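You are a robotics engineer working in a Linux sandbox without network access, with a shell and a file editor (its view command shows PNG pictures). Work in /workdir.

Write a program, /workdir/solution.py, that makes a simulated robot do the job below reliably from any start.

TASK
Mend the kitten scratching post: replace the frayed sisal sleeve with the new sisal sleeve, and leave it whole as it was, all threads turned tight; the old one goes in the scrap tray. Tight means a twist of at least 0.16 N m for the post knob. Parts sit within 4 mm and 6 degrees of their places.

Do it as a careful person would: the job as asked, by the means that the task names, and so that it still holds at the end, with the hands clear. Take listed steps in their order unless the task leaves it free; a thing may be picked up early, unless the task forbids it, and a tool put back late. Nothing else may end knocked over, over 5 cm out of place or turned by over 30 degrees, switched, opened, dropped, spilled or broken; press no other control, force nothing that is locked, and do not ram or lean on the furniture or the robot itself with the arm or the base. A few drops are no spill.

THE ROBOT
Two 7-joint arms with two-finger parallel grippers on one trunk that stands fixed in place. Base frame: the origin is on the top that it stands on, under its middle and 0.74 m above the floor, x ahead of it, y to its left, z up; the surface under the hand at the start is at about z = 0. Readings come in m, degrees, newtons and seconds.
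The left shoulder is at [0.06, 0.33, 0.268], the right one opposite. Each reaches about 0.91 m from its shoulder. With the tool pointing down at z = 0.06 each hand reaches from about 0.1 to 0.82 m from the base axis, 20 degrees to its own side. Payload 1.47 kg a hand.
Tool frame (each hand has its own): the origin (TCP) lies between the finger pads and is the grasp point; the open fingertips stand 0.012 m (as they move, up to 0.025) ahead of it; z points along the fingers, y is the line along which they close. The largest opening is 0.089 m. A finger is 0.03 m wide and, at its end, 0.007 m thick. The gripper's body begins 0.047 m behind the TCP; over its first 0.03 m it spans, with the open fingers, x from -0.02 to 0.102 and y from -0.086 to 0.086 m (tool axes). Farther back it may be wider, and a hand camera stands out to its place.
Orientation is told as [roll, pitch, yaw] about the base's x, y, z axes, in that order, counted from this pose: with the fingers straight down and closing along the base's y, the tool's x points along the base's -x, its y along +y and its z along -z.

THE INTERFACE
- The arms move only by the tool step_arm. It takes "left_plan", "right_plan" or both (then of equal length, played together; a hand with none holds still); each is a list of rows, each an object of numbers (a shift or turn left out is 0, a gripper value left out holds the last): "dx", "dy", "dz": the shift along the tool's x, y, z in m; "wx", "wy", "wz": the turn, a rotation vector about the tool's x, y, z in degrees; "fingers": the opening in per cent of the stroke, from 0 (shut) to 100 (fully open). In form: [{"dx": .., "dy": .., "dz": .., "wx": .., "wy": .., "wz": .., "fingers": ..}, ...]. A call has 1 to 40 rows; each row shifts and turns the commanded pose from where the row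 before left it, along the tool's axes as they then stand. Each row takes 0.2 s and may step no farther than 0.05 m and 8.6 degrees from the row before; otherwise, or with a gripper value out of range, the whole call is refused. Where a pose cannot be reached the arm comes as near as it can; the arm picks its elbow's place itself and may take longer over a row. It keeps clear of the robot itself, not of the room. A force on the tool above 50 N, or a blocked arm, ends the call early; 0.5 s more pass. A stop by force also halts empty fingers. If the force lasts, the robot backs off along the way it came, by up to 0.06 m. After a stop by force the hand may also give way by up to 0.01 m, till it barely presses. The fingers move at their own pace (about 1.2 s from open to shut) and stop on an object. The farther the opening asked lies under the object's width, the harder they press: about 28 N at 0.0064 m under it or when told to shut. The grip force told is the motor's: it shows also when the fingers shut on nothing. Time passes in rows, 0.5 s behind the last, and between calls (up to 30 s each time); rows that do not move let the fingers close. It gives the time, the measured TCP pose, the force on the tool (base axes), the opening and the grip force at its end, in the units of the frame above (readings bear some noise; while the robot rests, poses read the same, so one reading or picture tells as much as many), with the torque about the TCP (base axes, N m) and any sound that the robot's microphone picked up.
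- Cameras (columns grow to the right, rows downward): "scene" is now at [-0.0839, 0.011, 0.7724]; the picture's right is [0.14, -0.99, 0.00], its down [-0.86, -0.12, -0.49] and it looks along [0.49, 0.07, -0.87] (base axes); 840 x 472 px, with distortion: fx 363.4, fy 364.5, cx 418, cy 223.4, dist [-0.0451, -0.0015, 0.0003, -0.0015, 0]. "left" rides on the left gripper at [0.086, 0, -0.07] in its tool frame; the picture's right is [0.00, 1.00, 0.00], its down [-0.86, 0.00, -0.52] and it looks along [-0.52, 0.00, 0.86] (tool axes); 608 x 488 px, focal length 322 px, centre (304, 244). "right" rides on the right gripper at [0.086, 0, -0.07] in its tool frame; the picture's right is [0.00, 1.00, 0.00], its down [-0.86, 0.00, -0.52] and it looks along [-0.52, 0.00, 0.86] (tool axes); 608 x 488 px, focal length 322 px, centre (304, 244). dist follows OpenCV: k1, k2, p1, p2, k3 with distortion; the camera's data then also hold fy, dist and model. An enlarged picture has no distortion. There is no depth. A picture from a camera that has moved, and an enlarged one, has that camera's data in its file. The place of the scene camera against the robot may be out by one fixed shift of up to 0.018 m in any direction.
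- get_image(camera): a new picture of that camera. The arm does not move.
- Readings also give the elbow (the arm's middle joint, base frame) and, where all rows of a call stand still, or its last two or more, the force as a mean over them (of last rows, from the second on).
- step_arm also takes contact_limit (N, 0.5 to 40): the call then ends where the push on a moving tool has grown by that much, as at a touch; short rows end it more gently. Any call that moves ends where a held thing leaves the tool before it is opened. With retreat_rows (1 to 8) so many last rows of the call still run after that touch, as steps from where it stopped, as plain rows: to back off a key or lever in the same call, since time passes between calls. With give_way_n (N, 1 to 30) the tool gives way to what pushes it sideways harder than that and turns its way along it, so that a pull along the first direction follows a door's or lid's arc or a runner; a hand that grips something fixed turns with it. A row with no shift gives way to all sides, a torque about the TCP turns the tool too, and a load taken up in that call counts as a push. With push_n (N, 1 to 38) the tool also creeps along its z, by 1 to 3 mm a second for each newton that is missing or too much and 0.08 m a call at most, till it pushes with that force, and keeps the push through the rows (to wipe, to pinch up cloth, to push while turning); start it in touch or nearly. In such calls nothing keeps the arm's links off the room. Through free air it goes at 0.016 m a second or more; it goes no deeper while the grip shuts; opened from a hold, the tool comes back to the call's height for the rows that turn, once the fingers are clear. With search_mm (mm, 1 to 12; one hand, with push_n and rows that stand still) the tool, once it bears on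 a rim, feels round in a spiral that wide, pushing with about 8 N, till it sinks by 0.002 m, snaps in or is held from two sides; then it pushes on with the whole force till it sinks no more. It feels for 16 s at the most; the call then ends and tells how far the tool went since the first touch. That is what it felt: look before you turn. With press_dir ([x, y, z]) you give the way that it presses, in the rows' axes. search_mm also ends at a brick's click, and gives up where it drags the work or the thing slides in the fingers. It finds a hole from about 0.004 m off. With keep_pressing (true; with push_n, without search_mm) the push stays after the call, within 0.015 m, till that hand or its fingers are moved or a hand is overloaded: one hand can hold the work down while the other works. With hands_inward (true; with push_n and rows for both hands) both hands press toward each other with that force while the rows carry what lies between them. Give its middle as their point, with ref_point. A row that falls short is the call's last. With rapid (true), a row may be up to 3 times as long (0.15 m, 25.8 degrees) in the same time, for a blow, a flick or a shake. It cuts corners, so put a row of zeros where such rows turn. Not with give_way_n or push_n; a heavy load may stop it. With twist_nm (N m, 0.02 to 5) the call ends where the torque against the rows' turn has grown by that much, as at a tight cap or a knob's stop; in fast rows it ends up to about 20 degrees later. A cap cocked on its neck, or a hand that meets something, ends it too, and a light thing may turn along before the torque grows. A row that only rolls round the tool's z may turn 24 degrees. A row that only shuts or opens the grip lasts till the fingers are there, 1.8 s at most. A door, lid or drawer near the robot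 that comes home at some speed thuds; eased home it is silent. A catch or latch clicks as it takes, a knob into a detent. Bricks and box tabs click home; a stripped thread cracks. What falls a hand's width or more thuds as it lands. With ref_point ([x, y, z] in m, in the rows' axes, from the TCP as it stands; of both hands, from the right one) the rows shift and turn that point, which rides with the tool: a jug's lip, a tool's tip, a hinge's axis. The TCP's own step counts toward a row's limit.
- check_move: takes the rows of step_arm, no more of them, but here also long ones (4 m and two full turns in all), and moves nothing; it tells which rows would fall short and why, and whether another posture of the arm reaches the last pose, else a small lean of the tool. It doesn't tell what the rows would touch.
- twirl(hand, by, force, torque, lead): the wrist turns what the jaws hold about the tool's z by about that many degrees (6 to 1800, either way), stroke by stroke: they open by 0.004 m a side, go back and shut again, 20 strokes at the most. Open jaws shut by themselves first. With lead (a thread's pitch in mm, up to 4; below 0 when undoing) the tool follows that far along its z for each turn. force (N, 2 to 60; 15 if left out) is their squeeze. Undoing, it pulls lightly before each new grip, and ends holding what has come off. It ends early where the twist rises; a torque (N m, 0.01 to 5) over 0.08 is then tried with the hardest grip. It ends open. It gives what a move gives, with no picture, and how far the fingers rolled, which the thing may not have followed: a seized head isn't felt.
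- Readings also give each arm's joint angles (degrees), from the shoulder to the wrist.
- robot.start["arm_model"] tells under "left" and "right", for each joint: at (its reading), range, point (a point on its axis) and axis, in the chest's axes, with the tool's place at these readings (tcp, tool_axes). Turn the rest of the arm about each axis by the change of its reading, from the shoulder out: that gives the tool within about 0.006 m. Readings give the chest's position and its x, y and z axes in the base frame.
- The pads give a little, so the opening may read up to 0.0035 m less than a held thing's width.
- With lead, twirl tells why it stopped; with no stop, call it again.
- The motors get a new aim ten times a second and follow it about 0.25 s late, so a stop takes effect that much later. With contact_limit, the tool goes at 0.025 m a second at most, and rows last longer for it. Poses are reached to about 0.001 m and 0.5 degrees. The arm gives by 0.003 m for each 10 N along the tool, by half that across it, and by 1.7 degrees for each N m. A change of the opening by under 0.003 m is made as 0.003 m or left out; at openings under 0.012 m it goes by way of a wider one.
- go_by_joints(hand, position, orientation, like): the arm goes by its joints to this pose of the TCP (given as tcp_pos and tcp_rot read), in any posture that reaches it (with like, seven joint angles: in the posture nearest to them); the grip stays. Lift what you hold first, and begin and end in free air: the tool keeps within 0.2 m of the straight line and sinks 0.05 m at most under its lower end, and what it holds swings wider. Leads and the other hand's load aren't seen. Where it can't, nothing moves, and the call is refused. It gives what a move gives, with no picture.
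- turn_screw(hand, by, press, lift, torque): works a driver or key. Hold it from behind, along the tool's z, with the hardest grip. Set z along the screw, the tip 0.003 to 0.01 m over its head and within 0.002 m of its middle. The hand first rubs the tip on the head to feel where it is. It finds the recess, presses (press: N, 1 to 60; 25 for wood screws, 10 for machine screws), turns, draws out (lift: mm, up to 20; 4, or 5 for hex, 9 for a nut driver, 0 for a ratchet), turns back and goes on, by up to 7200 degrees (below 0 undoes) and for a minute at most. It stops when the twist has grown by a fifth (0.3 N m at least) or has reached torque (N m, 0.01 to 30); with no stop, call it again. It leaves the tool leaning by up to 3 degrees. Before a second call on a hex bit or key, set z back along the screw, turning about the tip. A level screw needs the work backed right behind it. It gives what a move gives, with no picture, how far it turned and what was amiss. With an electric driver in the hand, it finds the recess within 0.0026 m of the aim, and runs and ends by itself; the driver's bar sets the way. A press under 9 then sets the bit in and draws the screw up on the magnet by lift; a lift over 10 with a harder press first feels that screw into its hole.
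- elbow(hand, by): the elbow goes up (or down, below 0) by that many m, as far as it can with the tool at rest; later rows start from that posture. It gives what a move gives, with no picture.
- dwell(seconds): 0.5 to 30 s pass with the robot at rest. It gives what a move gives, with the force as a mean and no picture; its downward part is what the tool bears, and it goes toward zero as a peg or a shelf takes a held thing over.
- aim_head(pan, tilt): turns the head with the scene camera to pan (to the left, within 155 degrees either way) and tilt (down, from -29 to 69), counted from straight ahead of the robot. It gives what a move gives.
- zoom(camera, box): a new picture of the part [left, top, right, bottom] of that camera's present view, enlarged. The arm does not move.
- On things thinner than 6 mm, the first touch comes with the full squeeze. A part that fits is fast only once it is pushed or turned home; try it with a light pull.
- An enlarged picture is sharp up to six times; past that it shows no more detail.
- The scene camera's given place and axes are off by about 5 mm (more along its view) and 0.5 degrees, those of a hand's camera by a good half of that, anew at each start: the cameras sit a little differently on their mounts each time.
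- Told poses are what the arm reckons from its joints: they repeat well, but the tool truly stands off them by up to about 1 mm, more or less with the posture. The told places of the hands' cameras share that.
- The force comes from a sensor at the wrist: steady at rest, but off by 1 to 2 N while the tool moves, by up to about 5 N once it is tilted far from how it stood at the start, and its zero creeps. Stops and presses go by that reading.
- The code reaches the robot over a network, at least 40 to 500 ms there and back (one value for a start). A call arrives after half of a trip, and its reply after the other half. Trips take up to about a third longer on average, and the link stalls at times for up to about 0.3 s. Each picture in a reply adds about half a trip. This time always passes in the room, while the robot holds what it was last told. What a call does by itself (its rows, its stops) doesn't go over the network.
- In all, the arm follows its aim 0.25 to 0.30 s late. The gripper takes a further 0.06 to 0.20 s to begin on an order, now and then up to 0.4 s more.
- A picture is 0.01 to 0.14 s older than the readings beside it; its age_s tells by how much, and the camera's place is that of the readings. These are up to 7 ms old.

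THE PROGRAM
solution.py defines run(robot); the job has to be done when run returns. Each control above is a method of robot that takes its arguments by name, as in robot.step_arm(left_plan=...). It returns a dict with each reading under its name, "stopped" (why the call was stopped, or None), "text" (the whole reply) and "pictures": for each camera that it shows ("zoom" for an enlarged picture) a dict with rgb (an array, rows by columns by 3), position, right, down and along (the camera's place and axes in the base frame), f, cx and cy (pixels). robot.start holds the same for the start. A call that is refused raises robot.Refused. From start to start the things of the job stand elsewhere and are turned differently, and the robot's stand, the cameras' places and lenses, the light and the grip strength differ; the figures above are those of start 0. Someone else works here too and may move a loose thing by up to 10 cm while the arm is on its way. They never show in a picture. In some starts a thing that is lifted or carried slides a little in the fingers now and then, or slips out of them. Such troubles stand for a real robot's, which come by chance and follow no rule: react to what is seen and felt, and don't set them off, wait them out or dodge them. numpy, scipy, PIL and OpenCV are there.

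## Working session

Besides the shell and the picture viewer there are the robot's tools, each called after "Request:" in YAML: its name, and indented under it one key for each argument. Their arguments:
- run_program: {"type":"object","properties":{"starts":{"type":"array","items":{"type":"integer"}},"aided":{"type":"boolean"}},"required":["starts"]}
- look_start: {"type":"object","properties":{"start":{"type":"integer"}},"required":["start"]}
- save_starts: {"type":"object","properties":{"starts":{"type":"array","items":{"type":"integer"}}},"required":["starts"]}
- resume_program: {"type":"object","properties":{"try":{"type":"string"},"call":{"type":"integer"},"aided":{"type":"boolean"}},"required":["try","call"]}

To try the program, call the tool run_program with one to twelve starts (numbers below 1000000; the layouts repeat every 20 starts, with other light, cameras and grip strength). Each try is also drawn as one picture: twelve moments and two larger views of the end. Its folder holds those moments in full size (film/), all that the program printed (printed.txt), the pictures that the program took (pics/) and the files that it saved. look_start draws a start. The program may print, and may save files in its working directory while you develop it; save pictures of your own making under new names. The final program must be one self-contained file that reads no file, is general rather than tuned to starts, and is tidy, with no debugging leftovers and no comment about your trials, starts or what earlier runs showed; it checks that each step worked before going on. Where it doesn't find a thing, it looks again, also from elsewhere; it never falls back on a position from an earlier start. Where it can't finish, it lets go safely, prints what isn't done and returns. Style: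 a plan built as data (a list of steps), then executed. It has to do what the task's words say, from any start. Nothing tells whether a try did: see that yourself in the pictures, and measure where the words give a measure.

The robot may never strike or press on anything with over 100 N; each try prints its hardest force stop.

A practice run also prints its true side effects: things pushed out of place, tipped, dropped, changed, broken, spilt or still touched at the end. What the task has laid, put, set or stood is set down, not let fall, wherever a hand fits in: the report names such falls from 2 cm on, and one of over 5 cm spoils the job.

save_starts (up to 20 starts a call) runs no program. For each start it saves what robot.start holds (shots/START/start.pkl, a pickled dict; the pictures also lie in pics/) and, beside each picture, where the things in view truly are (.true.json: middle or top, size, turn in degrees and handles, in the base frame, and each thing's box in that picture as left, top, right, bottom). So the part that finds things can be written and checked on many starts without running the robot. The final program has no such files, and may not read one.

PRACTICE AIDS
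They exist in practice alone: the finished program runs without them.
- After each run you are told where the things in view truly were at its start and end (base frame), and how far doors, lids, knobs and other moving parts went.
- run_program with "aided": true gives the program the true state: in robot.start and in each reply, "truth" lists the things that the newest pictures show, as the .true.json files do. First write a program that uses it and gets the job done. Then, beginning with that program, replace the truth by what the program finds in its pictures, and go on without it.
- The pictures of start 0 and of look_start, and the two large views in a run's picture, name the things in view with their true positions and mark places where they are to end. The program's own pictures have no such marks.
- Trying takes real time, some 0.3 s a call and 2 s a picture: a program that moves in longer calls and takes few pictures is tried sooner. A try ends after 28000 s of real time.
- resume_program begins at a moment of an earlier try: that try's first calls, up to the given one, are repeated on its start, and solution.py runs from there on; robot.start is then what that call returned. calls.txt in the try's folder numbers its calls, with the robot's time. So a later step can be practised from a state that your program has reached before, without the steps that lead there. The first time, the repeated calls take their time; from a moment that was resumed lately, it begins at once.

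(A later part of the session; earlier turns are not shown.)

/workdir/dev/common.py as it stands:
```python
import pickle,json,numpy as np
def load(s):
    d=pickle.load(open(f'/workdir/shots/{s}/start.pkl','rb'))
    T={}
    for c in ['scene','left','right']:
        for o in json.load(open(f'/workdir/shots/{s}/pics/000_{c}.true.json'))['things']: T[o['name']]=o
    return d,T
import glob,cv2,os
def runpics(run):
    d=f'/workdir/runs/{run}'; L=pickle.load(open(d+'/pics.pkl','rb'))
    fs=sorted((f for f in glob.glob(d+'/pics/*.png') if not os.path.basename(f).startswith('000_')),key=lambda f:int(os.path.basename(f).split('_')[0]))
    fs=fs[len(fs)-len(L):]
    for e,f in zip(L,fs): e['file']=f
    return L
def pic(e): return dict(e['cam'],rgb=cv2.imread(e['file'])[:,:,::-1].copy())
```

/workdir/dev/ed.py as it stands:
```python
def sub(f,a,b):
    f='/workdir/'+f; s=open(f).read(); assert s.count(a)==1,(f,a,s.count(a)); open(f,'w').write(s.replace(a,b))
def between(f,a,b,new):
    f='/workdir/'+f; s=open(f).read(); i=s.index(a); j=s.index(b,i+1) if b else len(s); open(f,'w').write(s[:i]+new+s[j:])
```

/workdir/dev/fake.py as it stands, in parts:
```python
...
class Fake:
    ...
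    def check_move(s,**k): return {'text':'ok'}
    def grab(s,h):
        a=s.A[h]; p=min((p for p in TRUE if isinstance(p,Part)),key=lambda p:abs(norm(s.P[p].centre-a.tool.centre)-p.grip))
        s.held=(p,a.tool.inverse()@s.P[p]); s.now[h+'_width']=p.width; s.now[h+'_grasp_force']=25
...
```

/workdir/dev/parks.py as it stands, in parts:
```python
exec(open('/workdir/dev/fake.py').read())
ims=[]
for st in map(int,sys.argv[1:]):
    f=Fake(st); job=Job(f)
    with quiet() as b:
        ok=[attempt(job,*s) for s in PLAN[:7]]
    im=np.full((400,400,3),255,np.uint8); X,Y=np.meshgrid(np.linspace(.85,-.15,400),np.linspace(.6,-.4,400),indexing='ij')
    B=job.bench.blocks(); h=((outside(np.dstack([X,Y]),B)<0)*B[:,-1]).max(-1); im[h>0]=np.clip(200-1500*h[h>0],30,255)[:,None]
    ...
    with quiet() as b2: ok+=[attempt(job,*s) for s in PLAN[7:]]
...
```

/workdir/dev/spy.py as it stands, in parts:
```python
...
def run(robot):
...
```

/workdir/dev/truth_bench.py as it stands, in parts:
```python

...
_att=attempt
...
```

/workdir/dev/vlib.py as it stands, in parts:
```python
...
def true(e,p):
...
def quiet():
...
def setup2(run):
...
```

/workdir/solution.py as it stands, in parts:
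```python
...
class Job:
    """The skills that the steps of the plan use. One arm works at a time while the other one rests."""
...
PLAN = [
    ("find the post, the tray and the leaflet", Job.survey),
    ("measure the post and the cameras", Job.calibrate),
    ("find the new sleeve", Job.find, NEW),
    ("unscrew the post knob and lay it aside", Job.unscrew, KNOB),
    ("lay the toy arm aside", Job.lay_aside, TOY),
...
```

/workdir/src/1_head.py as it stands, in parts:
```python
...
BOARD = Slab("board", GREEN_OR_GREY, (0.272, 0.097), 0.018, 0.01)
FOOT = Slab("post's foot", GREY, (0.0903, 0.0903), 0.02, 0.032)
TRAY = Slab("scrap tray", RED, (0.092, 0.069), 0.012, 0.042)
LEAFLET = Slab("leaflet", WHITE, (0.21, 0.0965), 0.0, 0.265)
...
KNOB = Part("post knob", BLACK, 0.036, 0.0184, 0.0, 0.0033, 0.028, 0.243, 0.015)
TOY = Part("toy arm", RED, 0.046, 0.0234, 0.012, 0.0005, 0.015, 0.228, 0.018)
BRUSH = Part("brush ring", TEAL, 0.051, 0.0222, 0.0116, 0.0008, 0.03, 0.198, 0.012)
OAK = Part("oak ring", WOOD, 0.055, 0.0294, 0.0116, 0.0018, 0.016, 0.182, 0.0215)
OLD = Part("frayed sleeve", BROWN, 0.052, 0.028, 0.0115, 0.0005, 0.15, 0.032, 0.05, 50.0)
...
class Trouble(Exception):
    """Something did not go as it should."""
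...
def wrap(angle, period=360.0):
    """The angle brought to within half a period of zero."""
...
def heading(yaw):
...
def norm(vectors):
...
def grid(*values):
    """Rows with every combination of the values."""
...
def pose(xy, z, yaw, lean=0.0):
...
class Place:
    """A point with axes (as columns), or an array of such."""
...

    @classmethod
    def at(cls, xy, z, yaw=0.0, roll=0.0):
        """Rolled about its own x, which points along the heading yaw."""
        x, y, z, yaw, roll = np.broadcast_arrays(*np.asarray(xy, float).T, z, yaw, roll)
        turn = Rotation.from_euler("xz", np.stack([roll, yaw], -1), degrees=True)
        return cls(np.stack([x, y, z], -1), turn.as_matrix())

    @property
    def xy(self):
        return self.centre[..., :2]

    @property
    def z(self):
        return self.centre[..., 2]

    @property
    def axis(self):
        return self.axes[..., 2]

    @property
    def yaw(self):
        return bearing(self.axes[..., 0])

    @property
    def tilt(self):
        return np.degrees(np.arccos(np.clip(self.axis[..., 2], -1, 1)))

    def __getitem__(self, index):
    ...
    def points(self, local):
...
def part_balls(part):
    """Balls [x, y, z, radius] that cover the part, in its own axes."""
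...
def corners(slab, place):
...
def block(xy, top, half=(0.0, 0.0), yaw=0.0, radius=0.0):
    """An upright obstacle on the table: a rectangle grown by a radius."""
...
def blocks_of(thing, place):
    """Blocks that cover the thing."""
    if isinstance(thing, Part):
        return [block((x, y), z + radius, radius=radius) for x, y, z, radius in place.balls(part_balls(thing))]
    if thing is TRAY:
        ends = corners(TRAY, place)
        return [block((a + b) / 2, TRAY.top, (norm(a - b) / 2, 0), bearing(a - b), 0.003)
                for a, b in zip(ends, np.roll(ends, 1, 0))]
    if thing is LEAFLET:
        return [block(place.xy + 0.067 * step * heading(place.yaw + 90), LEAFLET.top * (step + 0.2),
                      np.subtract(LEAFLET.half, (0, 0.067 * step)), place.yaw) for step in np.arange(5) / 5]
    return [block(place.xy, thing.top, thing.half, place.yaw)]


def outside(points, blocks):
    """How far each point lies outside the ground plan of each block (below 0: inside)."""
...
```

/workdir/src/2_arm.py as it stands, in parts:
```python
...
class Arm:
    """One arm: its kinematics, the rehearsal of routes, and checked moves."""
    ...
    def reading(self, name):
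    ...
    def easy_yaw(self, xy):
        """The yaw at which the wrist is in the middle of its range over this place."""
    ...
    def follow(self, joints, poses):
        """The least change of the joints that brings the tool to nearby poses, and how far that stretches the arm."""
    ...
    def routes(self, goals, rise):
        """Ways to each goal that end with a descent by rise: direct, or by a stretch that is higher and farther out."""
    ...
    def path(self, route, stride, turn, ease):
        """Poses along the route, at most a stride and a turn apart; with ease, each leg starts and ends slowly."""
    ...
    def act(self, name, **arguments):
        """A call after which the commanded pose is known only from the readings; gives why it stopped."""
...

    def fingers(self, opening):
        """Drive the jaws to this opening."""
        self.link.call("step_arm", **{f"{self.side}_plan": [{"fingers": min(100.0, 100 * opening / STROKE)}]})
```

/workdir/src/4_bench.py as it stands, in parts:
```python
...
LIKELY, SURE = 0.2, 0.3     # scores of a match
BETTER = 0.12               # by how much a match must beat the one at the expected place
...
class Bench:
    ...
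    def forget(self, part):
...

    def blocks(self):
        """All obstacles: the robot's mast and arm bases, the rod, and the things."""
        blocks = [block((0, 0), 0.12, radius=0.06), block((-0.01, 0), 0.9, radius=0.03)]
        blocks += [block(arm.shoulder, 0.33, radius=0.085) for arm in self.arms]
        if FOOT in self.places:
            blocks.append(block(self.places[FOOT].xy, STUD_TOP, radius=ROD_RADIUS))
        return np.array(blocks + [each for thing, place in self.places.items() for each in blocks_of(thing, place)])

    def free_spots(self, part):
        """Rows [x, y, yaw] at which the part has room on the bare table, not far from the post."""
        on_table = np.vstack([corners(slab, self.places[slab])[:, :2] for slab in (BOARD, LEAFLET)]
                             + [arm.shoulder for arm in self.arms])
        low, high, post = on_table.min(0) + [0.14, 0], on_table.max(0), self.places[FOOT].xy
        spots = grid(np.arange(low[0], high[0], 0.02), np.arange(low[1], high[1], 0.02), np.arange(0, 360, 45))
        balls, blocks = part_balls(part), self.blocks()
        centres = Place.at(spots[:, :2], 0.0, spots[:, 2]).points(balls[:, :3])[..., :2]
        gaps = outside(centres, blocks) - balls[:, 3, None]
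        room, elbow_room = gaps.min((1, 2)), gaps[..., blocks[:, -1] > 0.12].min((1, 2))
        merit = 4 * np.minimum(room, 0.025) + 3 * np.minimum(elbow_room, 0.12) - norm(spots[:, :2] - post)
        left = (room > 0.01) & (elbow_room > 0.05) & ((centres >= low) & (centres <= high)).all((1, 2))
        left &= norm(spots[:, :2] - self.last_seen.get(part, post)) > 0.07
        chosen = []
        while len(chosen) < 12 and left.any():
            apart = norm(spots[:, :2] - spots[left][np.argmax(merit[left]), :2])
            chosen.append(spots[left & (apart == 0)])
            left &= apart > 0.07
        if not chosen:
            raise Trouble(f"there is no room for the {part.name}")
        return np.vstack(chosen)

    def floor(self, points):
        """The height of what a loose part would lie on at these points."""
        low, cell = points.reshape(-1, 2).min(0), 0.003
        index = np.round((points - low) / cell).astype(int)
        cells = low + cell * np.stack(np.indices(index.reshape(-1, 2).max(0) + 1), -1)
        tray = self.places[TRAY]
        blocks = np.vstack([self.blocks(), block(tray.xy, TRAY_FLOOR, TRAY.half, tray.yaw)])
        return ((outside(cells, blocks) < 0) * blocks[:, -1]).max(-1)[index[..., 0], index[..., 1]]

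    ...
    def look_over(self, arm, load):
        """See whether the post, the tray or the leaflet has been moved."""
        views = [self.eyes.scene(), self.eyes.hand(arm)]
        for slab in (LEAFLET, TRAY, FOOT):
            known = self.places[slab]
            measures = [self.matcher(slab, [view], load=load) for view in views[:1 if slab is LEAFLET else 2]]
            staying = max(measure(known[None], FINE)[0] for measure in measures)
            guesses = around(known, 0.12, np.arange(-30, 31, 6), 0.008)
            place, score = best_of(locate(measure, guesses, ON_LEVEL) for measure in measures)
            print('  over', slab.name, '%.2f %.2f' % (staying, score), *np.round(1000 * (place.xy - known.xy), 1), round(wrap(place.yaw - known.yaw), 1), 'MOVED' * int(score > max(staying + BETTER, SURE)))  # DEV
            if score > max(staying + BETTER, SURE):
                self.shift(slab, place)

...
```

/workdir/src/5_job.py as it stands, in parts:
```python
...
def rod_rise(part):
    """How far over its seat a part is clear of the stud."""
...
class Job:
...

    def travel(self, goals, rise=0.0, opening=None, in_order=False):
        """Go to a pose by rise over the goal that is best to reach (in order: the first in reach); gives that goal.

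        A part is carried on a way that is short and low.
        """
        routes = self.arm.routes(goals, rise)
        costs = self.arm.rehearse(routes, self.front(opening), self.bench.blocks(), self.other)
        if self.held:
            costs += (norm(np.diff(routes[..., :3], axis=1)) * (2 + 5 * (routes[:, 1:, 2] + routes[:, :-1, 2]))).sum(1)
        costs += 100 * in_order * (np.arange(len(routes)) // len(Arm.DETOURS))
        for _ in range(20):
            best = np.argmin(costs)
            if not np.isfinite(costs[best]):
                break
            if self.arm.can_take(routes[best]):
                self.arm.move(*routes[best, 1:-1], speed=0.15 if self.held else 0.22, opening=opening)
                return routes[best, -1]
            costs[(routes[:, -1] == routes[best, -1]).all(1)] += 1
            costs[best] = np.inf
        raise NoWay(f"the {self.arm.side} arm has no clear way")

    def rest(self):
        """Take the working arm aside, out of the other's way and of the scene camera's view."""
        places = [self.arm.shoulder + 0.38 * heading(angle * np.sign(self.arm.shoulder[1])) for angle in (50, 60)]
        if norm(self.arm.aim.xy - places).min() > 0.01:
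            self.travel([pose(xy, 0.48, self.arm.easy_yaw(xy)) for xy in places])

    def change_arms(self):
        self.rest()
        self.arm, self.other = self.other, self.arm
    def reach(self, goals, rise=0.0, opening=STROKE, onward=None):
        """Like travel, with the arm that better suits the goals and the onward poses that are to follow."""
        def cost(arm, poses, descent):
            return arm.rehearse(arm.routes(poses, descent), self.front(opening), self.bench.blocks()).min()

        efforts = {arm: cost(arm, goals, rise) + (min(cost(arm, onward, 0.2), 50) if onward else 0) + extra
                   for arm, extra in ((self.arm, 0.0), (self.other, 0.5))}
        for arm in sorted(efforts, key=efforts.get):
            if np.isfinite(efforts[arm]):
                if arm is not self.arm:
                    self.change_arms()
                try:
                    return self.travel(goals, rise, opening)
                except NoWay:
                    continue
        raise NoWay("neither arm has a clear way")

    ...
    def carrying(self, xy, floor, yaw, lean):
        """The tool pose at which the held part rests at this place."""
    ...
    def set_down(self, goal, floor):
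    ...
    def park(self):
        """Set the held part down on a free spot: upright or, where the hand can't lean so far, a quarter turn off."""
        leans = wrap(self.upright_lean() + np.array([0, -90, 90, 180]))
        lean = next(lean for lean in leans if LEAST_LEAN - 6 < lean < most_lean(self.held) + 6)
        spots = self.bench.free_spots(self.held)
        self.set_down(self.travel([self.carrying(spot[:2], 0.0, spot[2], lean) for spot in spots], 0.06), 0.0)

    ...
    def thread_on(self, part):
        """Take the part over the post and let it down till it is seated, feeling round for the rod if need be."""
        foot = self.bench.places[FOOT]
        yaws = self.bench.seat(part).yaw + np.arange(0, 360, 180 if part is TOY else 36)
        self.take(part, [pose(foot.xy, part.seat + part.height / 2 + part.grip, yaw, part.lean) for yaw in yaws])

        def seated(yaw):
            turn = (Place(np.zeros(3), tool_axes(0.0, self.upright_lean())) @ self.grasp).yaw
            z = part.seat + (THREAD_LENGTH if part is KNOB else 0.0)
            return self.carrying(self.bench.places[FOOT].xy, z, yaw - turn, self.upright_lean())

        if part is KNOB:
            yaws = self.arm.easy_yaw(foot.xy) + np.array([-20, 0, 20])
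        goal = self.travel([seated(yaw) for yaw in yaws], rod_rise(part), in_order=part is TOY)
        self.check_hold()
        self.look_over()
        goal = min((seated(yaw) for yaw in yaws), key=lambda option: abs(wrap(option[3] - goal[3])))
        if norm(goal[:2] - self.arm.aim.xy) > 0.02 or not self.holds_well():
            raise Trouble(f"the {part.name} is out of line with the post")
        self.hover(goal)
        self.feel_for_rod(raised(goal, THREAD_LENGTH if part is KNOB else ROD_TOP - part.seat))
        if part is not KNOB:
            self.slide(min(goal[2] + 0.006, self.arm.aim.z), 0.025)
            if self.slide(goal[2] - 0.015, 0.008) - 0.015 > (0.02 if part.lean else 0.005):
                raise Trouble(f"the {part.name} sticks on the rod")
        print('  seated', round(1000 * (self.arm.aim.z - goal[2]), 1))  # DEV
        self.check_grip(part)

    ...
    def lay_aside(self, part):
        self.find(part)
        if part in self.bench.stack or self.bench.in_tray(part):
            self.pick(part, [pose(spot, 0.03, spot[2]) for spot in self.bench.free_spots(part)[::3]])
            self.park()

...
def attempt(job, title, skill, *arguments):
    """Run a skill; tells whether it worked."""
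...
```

View /tmp/m.png

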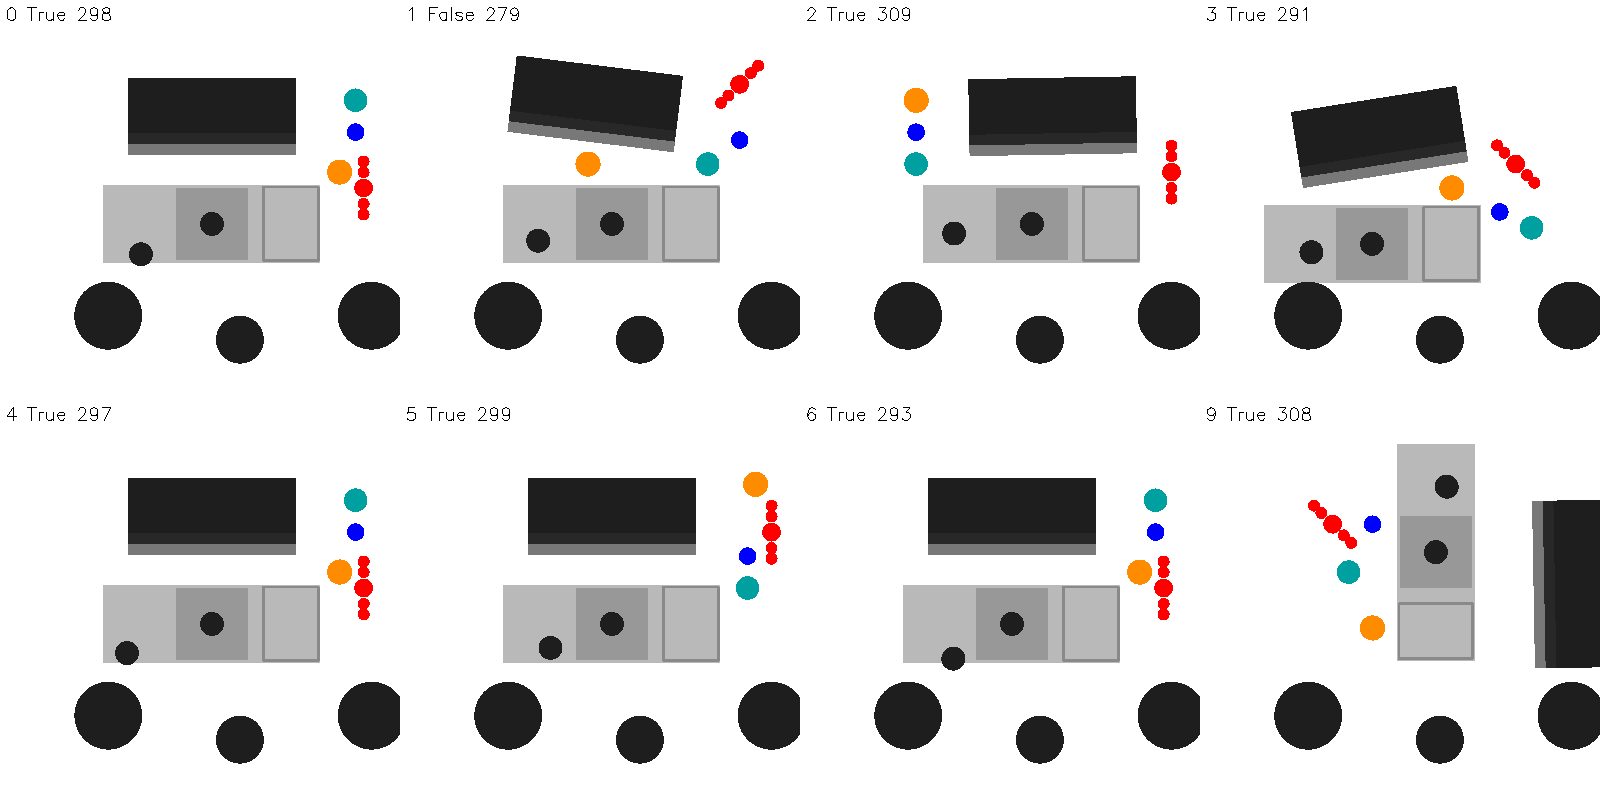

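```bash
cd /workdir && export OMP_NUM_THREADS=1; python3 dev/fake.py v 1 | tail -32 | head -14; cat dev/why.py | head -30; cat > /tmp/t5.py <<'EOF'
exec(open('/workdir/dev/fake.py').read())
_re=Arm.rehearse
def re(s,routes,front,blocks,other=None):
    c=_re(s,routes,front,blocks,other)
    if job.held and other:
        d={}
        for r,x in zip(routes,c): k=tuple(np.round(r[-1,:2],2).tolist()); d[k]=min(d.get(k,999),round(x,1))
        print(job.held.name,s.side,*['%s:%s'%(k,v) for k,v in d.items()])
    return c
Arm.rehearse=re
for st in (0,3):
    f=Fake(st); job=Job(f)
    with quiet() as b: [attempt(job,*s) for s in PLAN[:7]]
    print('\n'.join(l for l in b.getvalue().split('\n') if ':' in l))
EOF
python3 /tmp/t5.py
```

```text
  go l [0.29, 0.07, 0.16, 198.0, 50.0]
  seated 0.0
== put the oak ring back
  go l [0.44, 0.13, 0.03, 0.0, 0.0]
  go l [0.29, 0.07, 0.21, 18.0, -0.0]
  seated 0.0
== put the brush ring back
  go l [0.44, -0.17, 0.03, 180.0, 0.0]
  go l [0.29, 0.07, 0.23, 126.0, -0.0]
  seated 0.0
== put the toy arm back
  go l [0.3, 0.62, 0.48, 230.0, 0.0]
  go r [0.64, -0.25, 0.03, 135.0, 0.0]
put the toy arm back: the right arm has no clear way
# dev: explain why no route was found
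import sys as _sys
_reh=Arm.rehearse
def _rehearse(self,routes,front,blocks,other=None):
    L={}
    def prof(fr,ev,arg):
        if ev=='return' and fr.f_code is _reh.__code__: L.update(fr.f_locals)
    c=_reh(self,routes,front,blocks,other)
    if other and not np.isfinite(c).any():
        _sys.setprofile(prof); _reh(self,routes,front,blocks,other); _sys.setprofile(None)
        g=L['gap']-np.minimum(.002,L['gaps'][0]-.002); m=L['margin']-np.minimum(4,L['margins'][0]-1)
        bad=np.maximum(-g.min(1),0)*1000+np.maximum(-m.min(1),0)
        print('  NOROUTE',self.side,np.round(self.pose,2).tolist(),'q',np.round(np.degrees(self.joints[0])),'nfront',len(front))
        for i in np.argsort(bad)[:2]: print('    ',np.round(routes[i,-1],2).tolist(),'var',i%len(self.DETOURS),'ball',g[i].argmin(),round(g[i].min(),4),'joint',m[i].argmin()+1,round(m[i].min()))
    return c
Arm.rehearse=_rehearse
post knob right (0.29, 0.13):0.6
post knob right (0.29, 0.01):0.4
post knob right (0.29, 0.07):1.2
post knob right (0.28, -0.25):6.0 (0.42, 0.07):6.6 (0.36, -0.25):2.7 (0.42, -0.01):6.5 (0.42, 0.15):7.0 (0.44, -0.27):1.6 (0.32, -0.31):3.8 (0.42, -0.09):3.9 (0.42, 0.23):999 (0.4, -0.33):2.0 (0.52, -0.29):1.2 (0.42, 0.33):999
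toy arm right (0.34, -0.25):999 (0.38, -0.31):2.4 (0.42, -0.25):2.9 (0.3, -0.31):999 (0.5, -0.23):999 (0.58, -0.23):3.4
brush ring right (0.28, -0.25):5.6 (0.36, -0.25):3.5 (0.44, -0.23):2.4 (0.6, -0.29):1.4 (0.44, 0.33):999 (0.24, -0.31):999 (0.56, -0.23):2.6 (0.64, -0.23):2.6
oak ring right (0.3, -0.25):4.5 (0.42, -0.25):2.6 (0.44, 0.33):999 (0.24, -0.29):999 (0.56, -0.23):3.7 (0.64, -0.23):3.4
post knob left (0.24, 0.23):1.0
post knob left (0.24, 0.11):0.8
post knob left (0.24, 0.17):1.2
post knob left (0.24, -0.15):2.3 (0.38, 0.05):4.2 (0.32, -0.15):2.3 (0.38, -0.03):3.0 (0.38, 0.13):999 (0.38, -0.11):2.4 (0.28, -0.21):2.2 (0.38, -0.19):2.2 (0.34, -0.25):2.7 (0.46, -0.21):3.1 (0.38, 0.43):2.9 (0.28, -0.29):3.2
toy arm left (0.38, 0.05):999 (0.26, -0.19):999 (0.38, -0.03):999 (0.38, -0.11):999 (0.36, -0.21):4.0 (0.44, -0.19):2.6 (0.3, -0.25):2.7 (0.4, -0.27):3.9 (0.52, -0.21):999 (0.48, -0.27):999 (0.34, -0.31):4.3 (0.44, -0.33):999
brush ring left (0.24, -0.17):2.3 (0.38, 0.05):3.6 (0.28, -0.23):1.9 (0.38, -0.03):2.6 (0.38, -0.11):2.6 (0.32, -0.29):2.9 (0.52, -0.21):999 (0.46, -0.27):999 (0.4, 0.43):2.6 (0.4, -0.31):999 (0.6, -0.21):999 (0.56, -0.27):999
oak ring left (0.24, -0.15):3.9 (0.38, 0.05):3.4 (0.38, -0.03):2.6 (0.38, -0.11):2.6 (0.34, -0.29):3.9 (0.52, -0.21):999 (0.46, -0.27):999 (0.4, 0.43):2.6 (0.6, -0.21):999 (0.4, -0.33):999 (0.56, -0.27):999 (0.28, -0.33):4.4
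```

```bash
cd /workdir && export OMP_NUM_THREADS=1; cat > dev/fakewhy.py <<'EOF'
exec(open('/workdir/dev/fake.py').read()); exec(open('/workdir/dev/why.py').read())
for st in map(int,sys.argv[1:]):
    f=Fake(st)
    with quiet() as b: run(f)
    print(st,'\n'.join(l for l in b.getvalue().split('\n') if l and not l.startswith(('  go','==','  seated'))),f.now['t'])
EOF
python3 dev/fakewhy.py 1 | cut -c1-200 | head -20
```

```text
1   NOROUTE right [0.64, -0.25, 0.1, 135.0, -0.0] q [-152.  -33.  156.   98.   16.   53.   43.] nfront 16
     [0.29, 0.07, 0.25, 90.0, -0.0] var 5 ball 15 0.0121 joint 3 -2
     [0.29, 0.07, 0.25, 90.0, -0.0] var 3 ball 17 0.0609 joint 8 -4
put the toy arm back: the right arm has no clear way
  NOROUTE right [0.38, -0.31, 0.1, 180.0, 0.0] q [-147.   18.  148.  157.  -15.   39.   15.] nfront 16
     [0.29, 0.07, 0.25, 270.0, -0.0] var 1 ball 15 0.0079 joint 3 0
     [0.29, 0.07, 0.25, 270.0, -0.0] var 4 ball 15 0.0121 joint 3 -2
put the toy arm back: the right arm has no clear way
The scratching post is mended. 319.0
```

```bash
cd /workdir && python3 - <<'EOF'
import re,glob,numpy as np,pickle
print(pickle.load(open('shots/0/start.pkl','rb'))['arm_model']['right']['range'])
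for f in sorted(glob.glob('runs/01[67]*/log.txt')):
    for h in 'lr':
        Q=np.array([eval(m) for m in re.findall(r'#\d+ \w+ %s t.* q (\[[^]]*\])'%h,open(f).read())])
        print(f[5:15],h,Q[0],Q.min(0),Q.max(0))
for s in range(20):
    d=pickle.load(open(f'shots/{s}/start.pkl','rb')); print(s,np.round(d['left_joint angles'][:3]),np.round(d['right_joint angles'][:3]),end=' | ')
EOF
```

```text
[[-175.0, 175.0], [-116.0, 118.0], [-175.0, 175.0], [-3.0, 181.0], [-175.0, 175.0], [-95.0, 178.0], [-175.0, 175.0]]
016_start0 l [-25 -13 -20  88  -4 104   4] [ -70  -39  -25   81 -111   22 -136] [ 58  54  40 126  24 125  69]
016_start0 r [-21 -13 -23  87  -5 105   5] [ -21  -15  -30   79   -8   22 -151] [ 33  30  78 160   8 105  96]
016_start1 l [-14 -14 -29  87  -6 105   6] [-14 -31 -54  86 -76  59 -91] [ 51  29  42 126  15 125 139]
016_start1 r [-26 -12 -19  87  -4 105   4] [ -44  -14  -31   80   -7   17 -152] [ 33  39  95 153  47 105 158]
016_start9 l [-12 -14 -30  86  -7 106   7] [ -27  -30  -54   52  -62   26 -145] [ 53  36  30 163  91 112 158]
016_start9 r [ -2 -16 -37  87 -10 106  10] [-39 -20 -37  58 -13  25 -85] [ 24  33  46 112  61 106 108]
017_start0 l [-25 -13 -20  87  -4 105   4] [ -29  -39  -24   80  -34   78 -138] [ 36  51  40 145  45 126  69]
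017_start0 r [-21 -13 -23  87  -5 105   5] [ -26  -24  -25   79   -7   25 -152] [ 32  33  76 148  34 105  96]
017_start2 l [-12 -14 -30  87  -7 105   7] [-12 -39 -70  84 -76  25 -92] [ 90  36  27 148  46 117 132]
017_start2 r [ -6 -15 -35  86  -8 106   8] [ -34  -32  -40   86  -22   26 -156] [ 43  43  64 144  50 106 175]
017_start3 l [-30 -12 -16  87  -3 105   3] [ -74  -75  -29   65  -39   44 -136] [ 49  53 131 156  46 133 163]
017_start3 r [-15 -13 -28  87  -6 105   6] [-150  -45  -28   51  -62   41 -111] [ 40  69 137 132  82 132 103]
017_start9 l [-12 -14 -30  86  -7 106   7] [ -34  -30  -61   54  -25   24 -158] [ 95  33  28 165  94 111 159]
017_start9 r [ -2 -16 -37  87 -10 105  10] [-39 -16 -37  58 -37  10 -86] [ 35  42  47 118  74 105  94]
0 [ 41. -37. -12.] [ 44. -10.   4.] | 1 [ 54. -29. -18.] [27.  3.  6.] | 2 [ 57. -26. -20.] [ 66. -26. -25.] | 3 [-52. -37.  14.] [51. -2.  4.] | 4 [ 66. -42. -23.] [36. -3.  3.] | 5 [ 68. -41. -24.] [45. -8.  3.] | 6 [ 88. -38. -34.] [ 37. -11.   0.] | 7 [ 59. -37. -19.] [39. -0.  4.] | 8 [ 73. -35. -26.] [ 57. -15.  -7.] | 9 [ 54. -14. -16.] [ 68. -21. -26.] | 10 [ 51. -40. -17.] [38. -9. -1.] | 11 [ 76. -34. -28.] [35. -3.  6.] | 12 [ 62. -34. -22.] [ 42. -11.   5.] | 13 [ 65. -34. -24.] [ 41. -11.   5.] | 14 [ 70. -29. -27.] [ 46. -19.  -3.] | 15 [ 66. -22. -25.] [ 49. -14. -10.] | 16 [ 73. -50. -21.] [45. -5.  4.] | 17 [ 65. -32. -23.] [34. -6.  4.] | 18 [ 57. -43. -20.] [32. -2.  8.] | 19 [ 70. -44. -26.] [45. -8.  4.] | 
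```

```bash
cd /workdir && cat > /tmp/e4.py <<'EOF'
import sys; sys.path.insert(0,'/workdir/dev')
from ed import *
H,A,V,B,J='src/1_head.py','src/2_arm.py','src/3_vision.py','src/4_bench.py','src/5_job.py'
between(B,"    def free_spots(","    def floor(",'''    def free_spots(self, part):
        """Rows [x, y, yaw, drawback] at which the part has room on the bare table.

        The best ones are near the post and away from the open ends of the tent-shaped leaflet.
        """
        on_table = np.vstack([corners(slab, self.places[slab])[:, :2] for slab in (BOARD, LEAFLET)]
                             + [arm.shoulder for arm in self.arms])
        low, high, post = on_table.min(0) + [0.14, 0], on_table.max(0), self.places[FOOT].xy
        spots = grid(np.arange(low[0], high[0], 0.007), np.arange(low[1], high[1], 0.015), np.arange(0, 360, 30))
        balls, blocks = part_balls(part), self.blocks()
        centres = Place.at(spots[:, :2], 0.0, spots[:, 2]).points(balls[:, :3])[..., :2]
        gaps = outside(centres, blocks) - balls[:, 3, None]
        room, elbow_room = gaps.min((1, 2)), gaps[..., blocks[:, -1] > 0.12].min((1, 2))
        open_ends = self.places[LEAFLET].points(np.outer([1, -1], [LEAFLET.half[0], 0, 0]))[:, :2]
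        wants = [0.015 - room, 0.08 - elbow_room, 0.22 - norm(spots[:, None, :2] - open_ends).min(1)]
        spots = np.column_stack([spots, norm(spots[:, :2] - post) + [5, 2, 1.5] @ np.maximum(wants, 0)])
        left = (room > 0.003) & (elbow_room > 0.05) & ((centres >= low) & (centres <= high)).all((1, 2))
        left &= norm(spots[:, :2] - self.last_seen.get(part, post)) > 0.07
        chosen = []
        while len(chosen) < 14 and left.any():
            apart = norm(spots[:, :2] - spots[left][np.argmin(spots[left, 3]), :2])
            chosen.append(spots[left & (apart == 0)])
            left &= apart > 0.07
        if not chosen:
            raise Trouble(f"there is no room for the {part.name}")
        return np.vstack(chosen)

''')
sub(J,"opening=None, in_order=False):","opening=None, drawbacks=0.0):")
sub(J,'''that is best to reach (in order: the first in reach); gives that goal.''','''that is best, by its route and its drawback; gives that goal.''')
sub(J,"        costs += 100 * in_order * (np.arange(len(routes)) // len(Arm.DETOURS))\n","        costs += np.repeat(np.broadcast_to(drawbacks, len(goals)), len(Arm.DETOURS))\n")
sub(J,"rod_rise(part), in_order=part is TOY)","rod_rise(part), drawbacks=(0, 20) if part is TOY else 0)")
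sub(J,'''        self.set_down(self.travel([self.carrying(spot[:2], 0.0, spot[2], lean) for spot in spots], 0.06), 0.0)''','''        goals = [self.carrying(spot[:2], 0.0, spot[2], lean) for spot in spots]
        self.set_down(self.travel(goals, 0.06, drawbacks=20 * spots[:, 3]), 0.0)''')
sub(J,"self.bench.free_spots(part)[::3]","self.bench.free_spots(part)[:72:3]")
sub(J,'''            self.travel([pose(xy, 0.48, self.arm.easy_yaw(xy)) for xy in places])
''','''            self.travel([pose(xy, 0.48, self.arm.easy_yaw(xy)) for xy in places])
        if self.arm.twisted:
            self.arm.untwist()
''')
sub(J,'''        efforts = {arm''','''        if self.arm.twisted:
            self.rest()
        efforts = {arm''')
sub(A,'''    def fingers(self''','''    @property
    def twisted(self):
        """Whether the upper arm or the forearm has rolled round toward its stop."""
        return abs(self.reading("joint angles")[[2, 4]]).max() > 110

    def untwist(self):
        """Take the plainest posture for the present pose, which has to be in free air."""
        angles = self.reading("joint angles")
        plain = [wrap(angles[0] + angles[2]), 0.0, 0.0, 90.0, 0.0, 90.0, 0.0]
        self.act("go_by_joints", hand=self.side, position=self.reading("tcp_pos").tolist(),
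                 orientation=self.reading("tcp_rot").tolist(), like=np.array(plain).tolist())

    def fingers(self''')
sub(B,'''            if score > max(staying + BETTER, SURE):
''','''            if score > max(staying + BETTER, SURE) and (slab is not LEAFLET or norm(place.xy - known.xy) > 0.02):
''')
sub('dev/fake.py',"    def grab(s,h):",'''    def go_by_joints(s,hand,like,**k):
        a=s.A[hand]; q=np.radians(like)[None]; p=a.pose[None]
        for _ in range(5): q,_m=a.follow(q,p)
        s.now[hand+'_joint angles']=np.degrees(q[0]); print('  untwist'); return dict(s.now,stopped=None)
    def grab(s,h):''')
EOF
python3 /tmp/e4.py; export OMP_NUM_THREADS=1; time (python3 dev/parks.py 0 1 2 3 4 5 6 7 8 9 &  python3 dev/parks.py 10 11 12 13 14 15 16 17 18 19; wait); python3 -c "
import cv2,numpy as np; a=np.hstack([cv2.imread('/tmp/p%d.png'%i) for i in (0,10)]); cv2.imwrite('/tmp/m.png',cv2.resize(np.vstack(np.hsplit(a,4)),None,fx=.7,fy=.7,interpolation=cv2.INTER_AREA))"
```

```text
real	4m17.527s
user	8m11.464s
sys	0m15.618s
```

View /tmp/m.png

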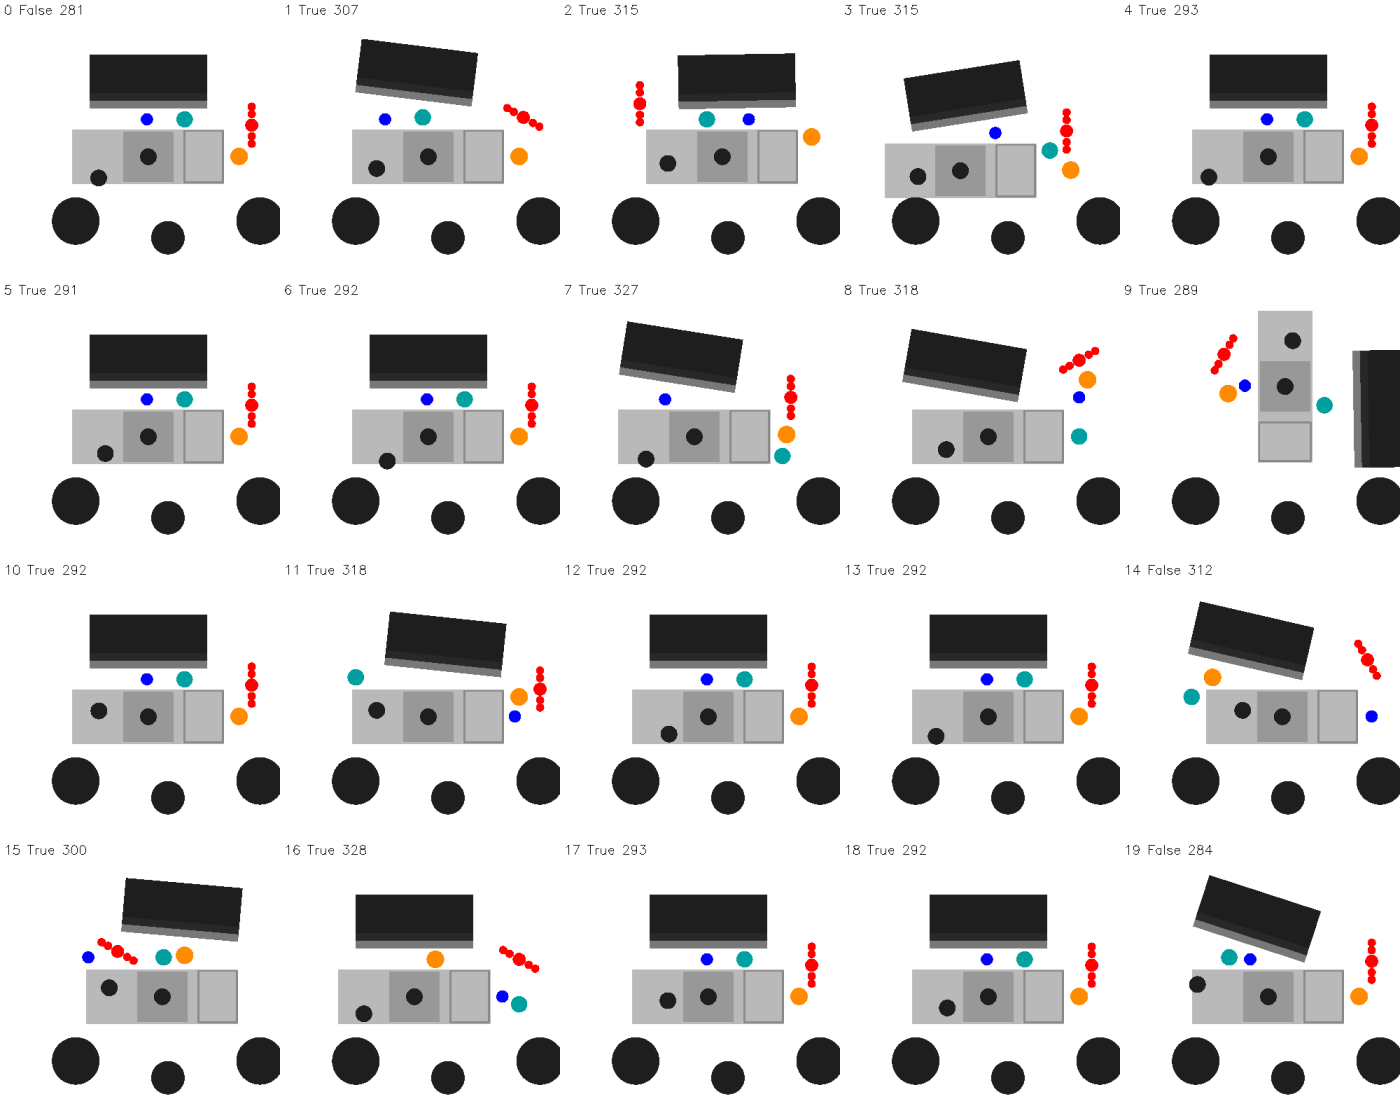

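```bash
cd /workdir && export OMP_NUM_THREADS=1; for s in 0 14 19; do python3 dev/fakewhy.py $s | cut -c1-160 | awk 'NR<=9; END{print}'; done
```

```text
0   NOROUTE left [0.29, 0.07, 0.4, 198.0, 50.0] q [-26.  -2.  48.  98.  37. 120.  48.] nfront 13
     [0.34, -0.14, 0.04, -9.0, -40.0] var 5 ball 21 -0.0005 joint 8 10
     [0.34, -0.14, 0.04, -9.0, -40.0] var 1 ball 9 -0.0018 joint 8 14
lay the frayed sleeve in the scrap tray: the left arm has no clear way
  NOWAY post knob
The scratching post is mended. 307.0
The scratching post is mended. 307.0
14   NOROUTE right [0.29, 0.02, 0.4, 162.0, 50.0] q [-32.  20.  79.  92.  26. 104.  70.] nfront 13
     [0.34, -0.17, 0.04, 369.0, -40.0] var 2 ball 2 0.0029 joint 2 -1
     [0.34, -0.19, 0.04, 351.0, -40.0] var 1 ball 9 -0.0014 joint 2 11
lay the frayed sleeve in the scrap tray: the right arm has no clear way
  untwist
The scratching post is mended. 340.8
The scratching post is mended. 340.8
19   NOWAY post knob
  NOWAY post knob
  NOWAY post knob
  NOWAY post knob
  NOWAY post knob
screw the post knob on tight: the fingers do not get round the post knob
  NOWAY post knob
  NOWAY post knob
  NOWAY post knob
Not done: screw the post knob on tight; take the hands clear 357.8
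```

```bash
cd /workdir && export OMP_NUM_THREADS=1; cat > /tmp/t6.py <<'EOF'
exec(open('/workdir/dev/fake.py').read())
_re=Arm.rehearse
def re(s,routes,front,blocks,other=None):
    c=_re(s,routes,front,blocks,other)
    if other and abs(routes[0][-1][4])>1: C.append('%s%.0f/%d'%(s.side[0],min(c.min(),99),np.isfinite(c.reshape(-1,6).min(1)).sum()))
    return c
Arm.rehearse=re
for lean in map(float,sys.argv[1:]):
    object.__setattr__(OLD,'lean',lean); out=[]
    for st in (0,1,2,3,7,8,9,11,14,15,16,19):
        f=Fake(st); job=Job(f); C=[]
        with quiet() as b:
            [attempt(job,*s) for s in PLAN[:3]]
            for p in (KNOB,TOY,BRUSH,OAK): job.bench.forget(p); f.P[p]=Place.at((2,2),0)
            ok=attempt(job,*PLAN[7])
        out.append('%d:%s'%(st,','.join(C)))
    print(lean,*out)
EOF
python3 /tmp/t6.py 50 65 & python3 /tmp/t6.py 58 72; wait
```

```text
50.0 0:r1/12,r0/8,r2/5,r8/2 1:r1/12,r0/8,r2/5,r8/4 2:r1/11,r1/12,l2/9,l7/2 3:l1/12,l1/8,l1/6,l6/3 7:l1/12,l1/12,l1/7,l7/3 8:r1/12,r0/11,r2/5,r7/2 9:l1/12,l0/8,l2/4,l8/2 11:r1/12,r0/8,l2/8,l6/3 14:r1/12,r1/10,r2/6,r7/3 15:r1/12,r1/12,r2/6,r8/3 16:l1/12,l1/12,l1/7,l6/4 19:r1/12,r0/8,r2/5,r8/2Traceback (most recent call last):
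  File "/tmp/t6.py", line 11, in <module>
    f=Fake(st); job=Job(f); C=[]
  File "<string>", line 10, in __init__
KeyError: Part(name='frayed sleeve', colour=((0, 4.8), (0.1, 0.5), (-9, -0.22)), width=0.052, radius=0.028, bore=0.0115, bevel=0.0005, height=0.15, seat=0.032, grip=0.05, lean=58.0)
Traceback (most recent call last):
  File "/tmp/t6.py", line 11, in <module>
    f=Fake(st); job=Job(f); C=[]
  File "<string>", line 10, in __init__
KeyError: Part(name='frayed sleeve', colour=((0, 4.8), (0.1, 0.5), (-9, -0.22)), width=0.052, radius=0.028, bore=0.0115, bevel=0.0005, height=0.15, seat=0.032, grip=0.05, lean=65.0)
```

```bash
cd /workdir && export OMP_NUM_THREADS=1; sed -i "s/object.__setattr__(OLD,'lean',lean);/object.__setattr__(OLD,'lean',lean); TRUE=dict(list(TRUE.items()));/; s/if other and abs(routes\[0\]\[-1\]\[4\])>1:/if other and abs(routes[0][-1][4])>1 and routes[0][-1][2]<.3:/" /tmp/t6.py; python3 /tmp/t6.py 65 & python3 /tmp/t6.py 58 72; wait
```

```text
65.0 0:l2/6,l5/6 1:l2/7,l5/6 2:l2/7,l5/5 3:l2/4,l5/3 7:l1/7,l5/6 8:r2/3,r6/4 9:r2/6,r6/3 11:l2/7,l5/6 14:r2/4,r7/3 15:l2/7,l5/4 16:l1/7,l5/6 19:l2/6,l5/6
58.0 0:r2/4,r7/4 1:r2/4,r6/4 2:l2/7,l6/3 3:l2/5,l6/3 7:l1/7,l6/6 8:r2/3,r6/3 9:r2/5,r7/3 11:l2/7,l6/6 14:r2/5,r7/3 15:l2/7,l6/3 16:l1/7,l5/6 19:l2/7,l6/5
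72.0 0:l2/4,l5/6 1:l2/5,l5/6 2:l2/4,l5/3 3:l2/3,l5/3 7:l1/4,l5/6 8:l2/4,l5/6 9:r2/6,r6/4 11:l2/4,l5/6 14:r2/4,r7/3 15:l2/6,l5/3 16:l1/5,l5/6 19:l2/4,l5/6
```

```bash
cd /workdir && export OMP_NUM_THREADS=1; sed -i 's/^OLD = Part(\(.*\), 50.0)/OLD = Part(\1, 65.0)/' src/1_head.py; sed -i 's/if other and not np.isfinite(c).any():/if (other or ALL) and not np.isfinite(c).any():/; 2a ALL=os.environ.get("ALL")' dev/why.py; ALL=1 python3 dev/fakewhy.py 19 | cut -c1-160 | grep -m1 -B12 NOWAY
```

```text
  NOROUTE right [0.29, 0.07, 0.29, 270.0, -0.0] q [-28. -22.  76. 110.  22.  77. -48.] nfront 9
     [0.42, 0.14, 0.03, 375.0, 0.0] var 1 ball 17 -0.0193 joint 7 6
     [0.42, 0.14, 0.03, 375.0, 0.0] var 4 ball 17 -0.0194 joint 7 5
  NOROUTE left [0.3, 0.62, 0.48, 230.0, -0.0] q [  5. -17. -42.  87. -12. 106.  11.] nfront 9
     [0.42, 0.14, 0.03, 285.0, 0.0] var 2 ball 6 -0.0052 joint 7 31
     [0.42, 0.14, 0.03, 285.0, 0.0] var 5 ball 6 -0.0052 joint 7 31
  NOROUTE right [0.29, 0.07, 0.29, 270.0, -0.0] q [-28. -22.  76. 110.  22.  77. -48.] nfront 9
     [0.43, 0.13, 0.03, 330.0, -25.0] var 2 ball 12 -0.0129 joint 8 9
     [0.43, 0.13, 0.03, 330.0, -25.0] var 4 ball 12 -0.0129 joint 7 33
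  NOROUTE left [0.3, 0.62, 0.48, 230.0, -0.0] q [  5. -17. -42.  87. -12. 106.  11.] nfront 9
     [0.42, 0.14, 0.03, 105.0, -25.0] var 0 ball 2 -0.0028 joint 4 18
     [0.42, 0.14, 0.03, 105.0, -25.0] var 4 ball 2 -0.0028 joint 4 22
  NOWAY post knob
```

```bash
cd /workdir && cat > /tmp/e5.py <<'EOF'
import sys; sys.path.insert(0,'/workdir/dev')
from ed import *
H,A,V,B,J='src/1_head.py','src/2_arm.py','src/3_vision.py','src/4_bench.py','src/5_job.py'
between(H,"        return [block(place.xy + 0.067","    return [block(place.xy, thing.top",'''        return [block(place.xy + 0.075 * step * heading(place.yaw + 90), LEAFLET.top * (step + 0.1),
                      np.subtract(LEAFLET.half, (0, 0.075 * step)), place.yaw) for step in np.arange(10) / 10]
''')
sub(B,'''    def blocks(self):
        """All obstacles: the robot's mast and arm bases, the rod, and the things."""''','''    def blocks(self, spare=0.0):
        """All obstacles, grown by spare: the robot's mast and arm bases, the rod, and the things."""''')
sub(B,'''        return np.array(blocks + [each for thing, place in self.places.items() for each in blocks_of(thing, place)])
''','''        blocks = np.array(blocks + [each for thing, place in self.places.items() for each in blocks_of(thing, place)])
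        blocks[:, -2] += spare * np.minimum(blocks[:, -1] / 0.1, 1) ** 2
        return blocks
''')
sub(B,"All obstacles, grown by spare: the robot's mast and arm bases, the rod, and the things.","All obstacles: the robot's mast and arm bases, the rod, and the things. Tall ones are grown by spare.")
sub(J,"opening=None, drawbacks=0.0):","opening=None, drawbacks=0.0, spare=0.0):")
sub(J,"self.bench.blocks(), self.other)","self.bench.blocks(spare), self.other)")
sub(J,"drawbacks=20 * spots[:, 3])","drawbacks=20 * spots[:, 3], spare=0.015)")
EOF
python3 /tmp/e5.py; cat > dev/fakeall.sh <<'EOF'
export OMP_NUM_THREADS=1; cd /workdir
(python3 dev/fakewhy.py 0 1 2 3 4 5 6 7 8 9 > /tmp/fa &  python3 dev/fakewhy.py 10 11 12 13 14 15 16 17 18 19 > /tmp/fb; wait); cat /tmp/fa /tmp/fb | sed 's/The scratching post is mended./ok/' | cut -c1-150 | paste -s -d'|'
EOF
bash dev/fakeall.sh
```

```text
0   untwist|ok 295.4|1 ok 298.8|2 ok 297.8|3   untwist|ok 302.0|4 ok 300.8|5   untwist|ok 296.2|6   NOWAY post knob|ok 314.6|7   untwist|ok 318.4|8   untwist|ok 320.4|9 ok 289.8|10   untwist|ok 293.6|11 ok 321.2|12   NOWAY post knob|ok 311.6|13 ok 300.6|14   untwist|  untwist|ok 326.6|15   untwist|ok 288.8|16   untwist|ok 323.0|17   untwist|ok 295.4|18 ok 299.4|19 ok 307.4
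```

```bash
cd /workdir && cat > /tmp/t7.py <<'EOF'
exec(open('/workdir/dev/vlib.py').read())
for run in ('016_start1','017_start0','017_start2','017_start3','017_start9'):
    L,b=setup2(run); e=L[-1]
    print(run,*[(p.name,np.round(1000*(b.places[p].xy-true(e,p).xy),1),round(float(wrap(b.places[p].yaw-true(e,p).yaw,180)),1)) for p in (LEAFLET,TRAY)],'board',np.round(1000*(b.places[BOARD].xy-b.places[FOOT].xy),1),round(float(wrap(b.places[BOARD].yaw,90)),1))
EOF
OMP_NUM_THREADS=1 python3 /tmp/t7.py
```

```text
016_start1 ('leaflet', array([ 0.9, -2.1]), -0.4) ('scrap tray', array([0.1, 0.3]), 0.1) board [0.  0.2] 0.1
017_start0 ('leaflet', array([ 3.7, -5.4]), 0.3) ('scrap tray', array([0.1, 1.2]), -0.1) board [-0.2  0.3] -0.2
017_start2 ('leaflet', array([3.5, 3.6]), -0.1) ('scrap tray', array([0.4, 0.3]), -0.1) board [0.6 0.7] -0.3
017_start3 ('leaflet', array([ 3.3, -6.1]), 0.5) ('scrap tray', array([-0.5,  0. ]), -0.0) board [0.1 0. ] 0.1
017_start9 ('leaflet', array([ 1.5, -1.8]), -0.3) ('scrap tray', array([1.2, 0.5]), -0.2) board [0.2 1.1] -0.7
```

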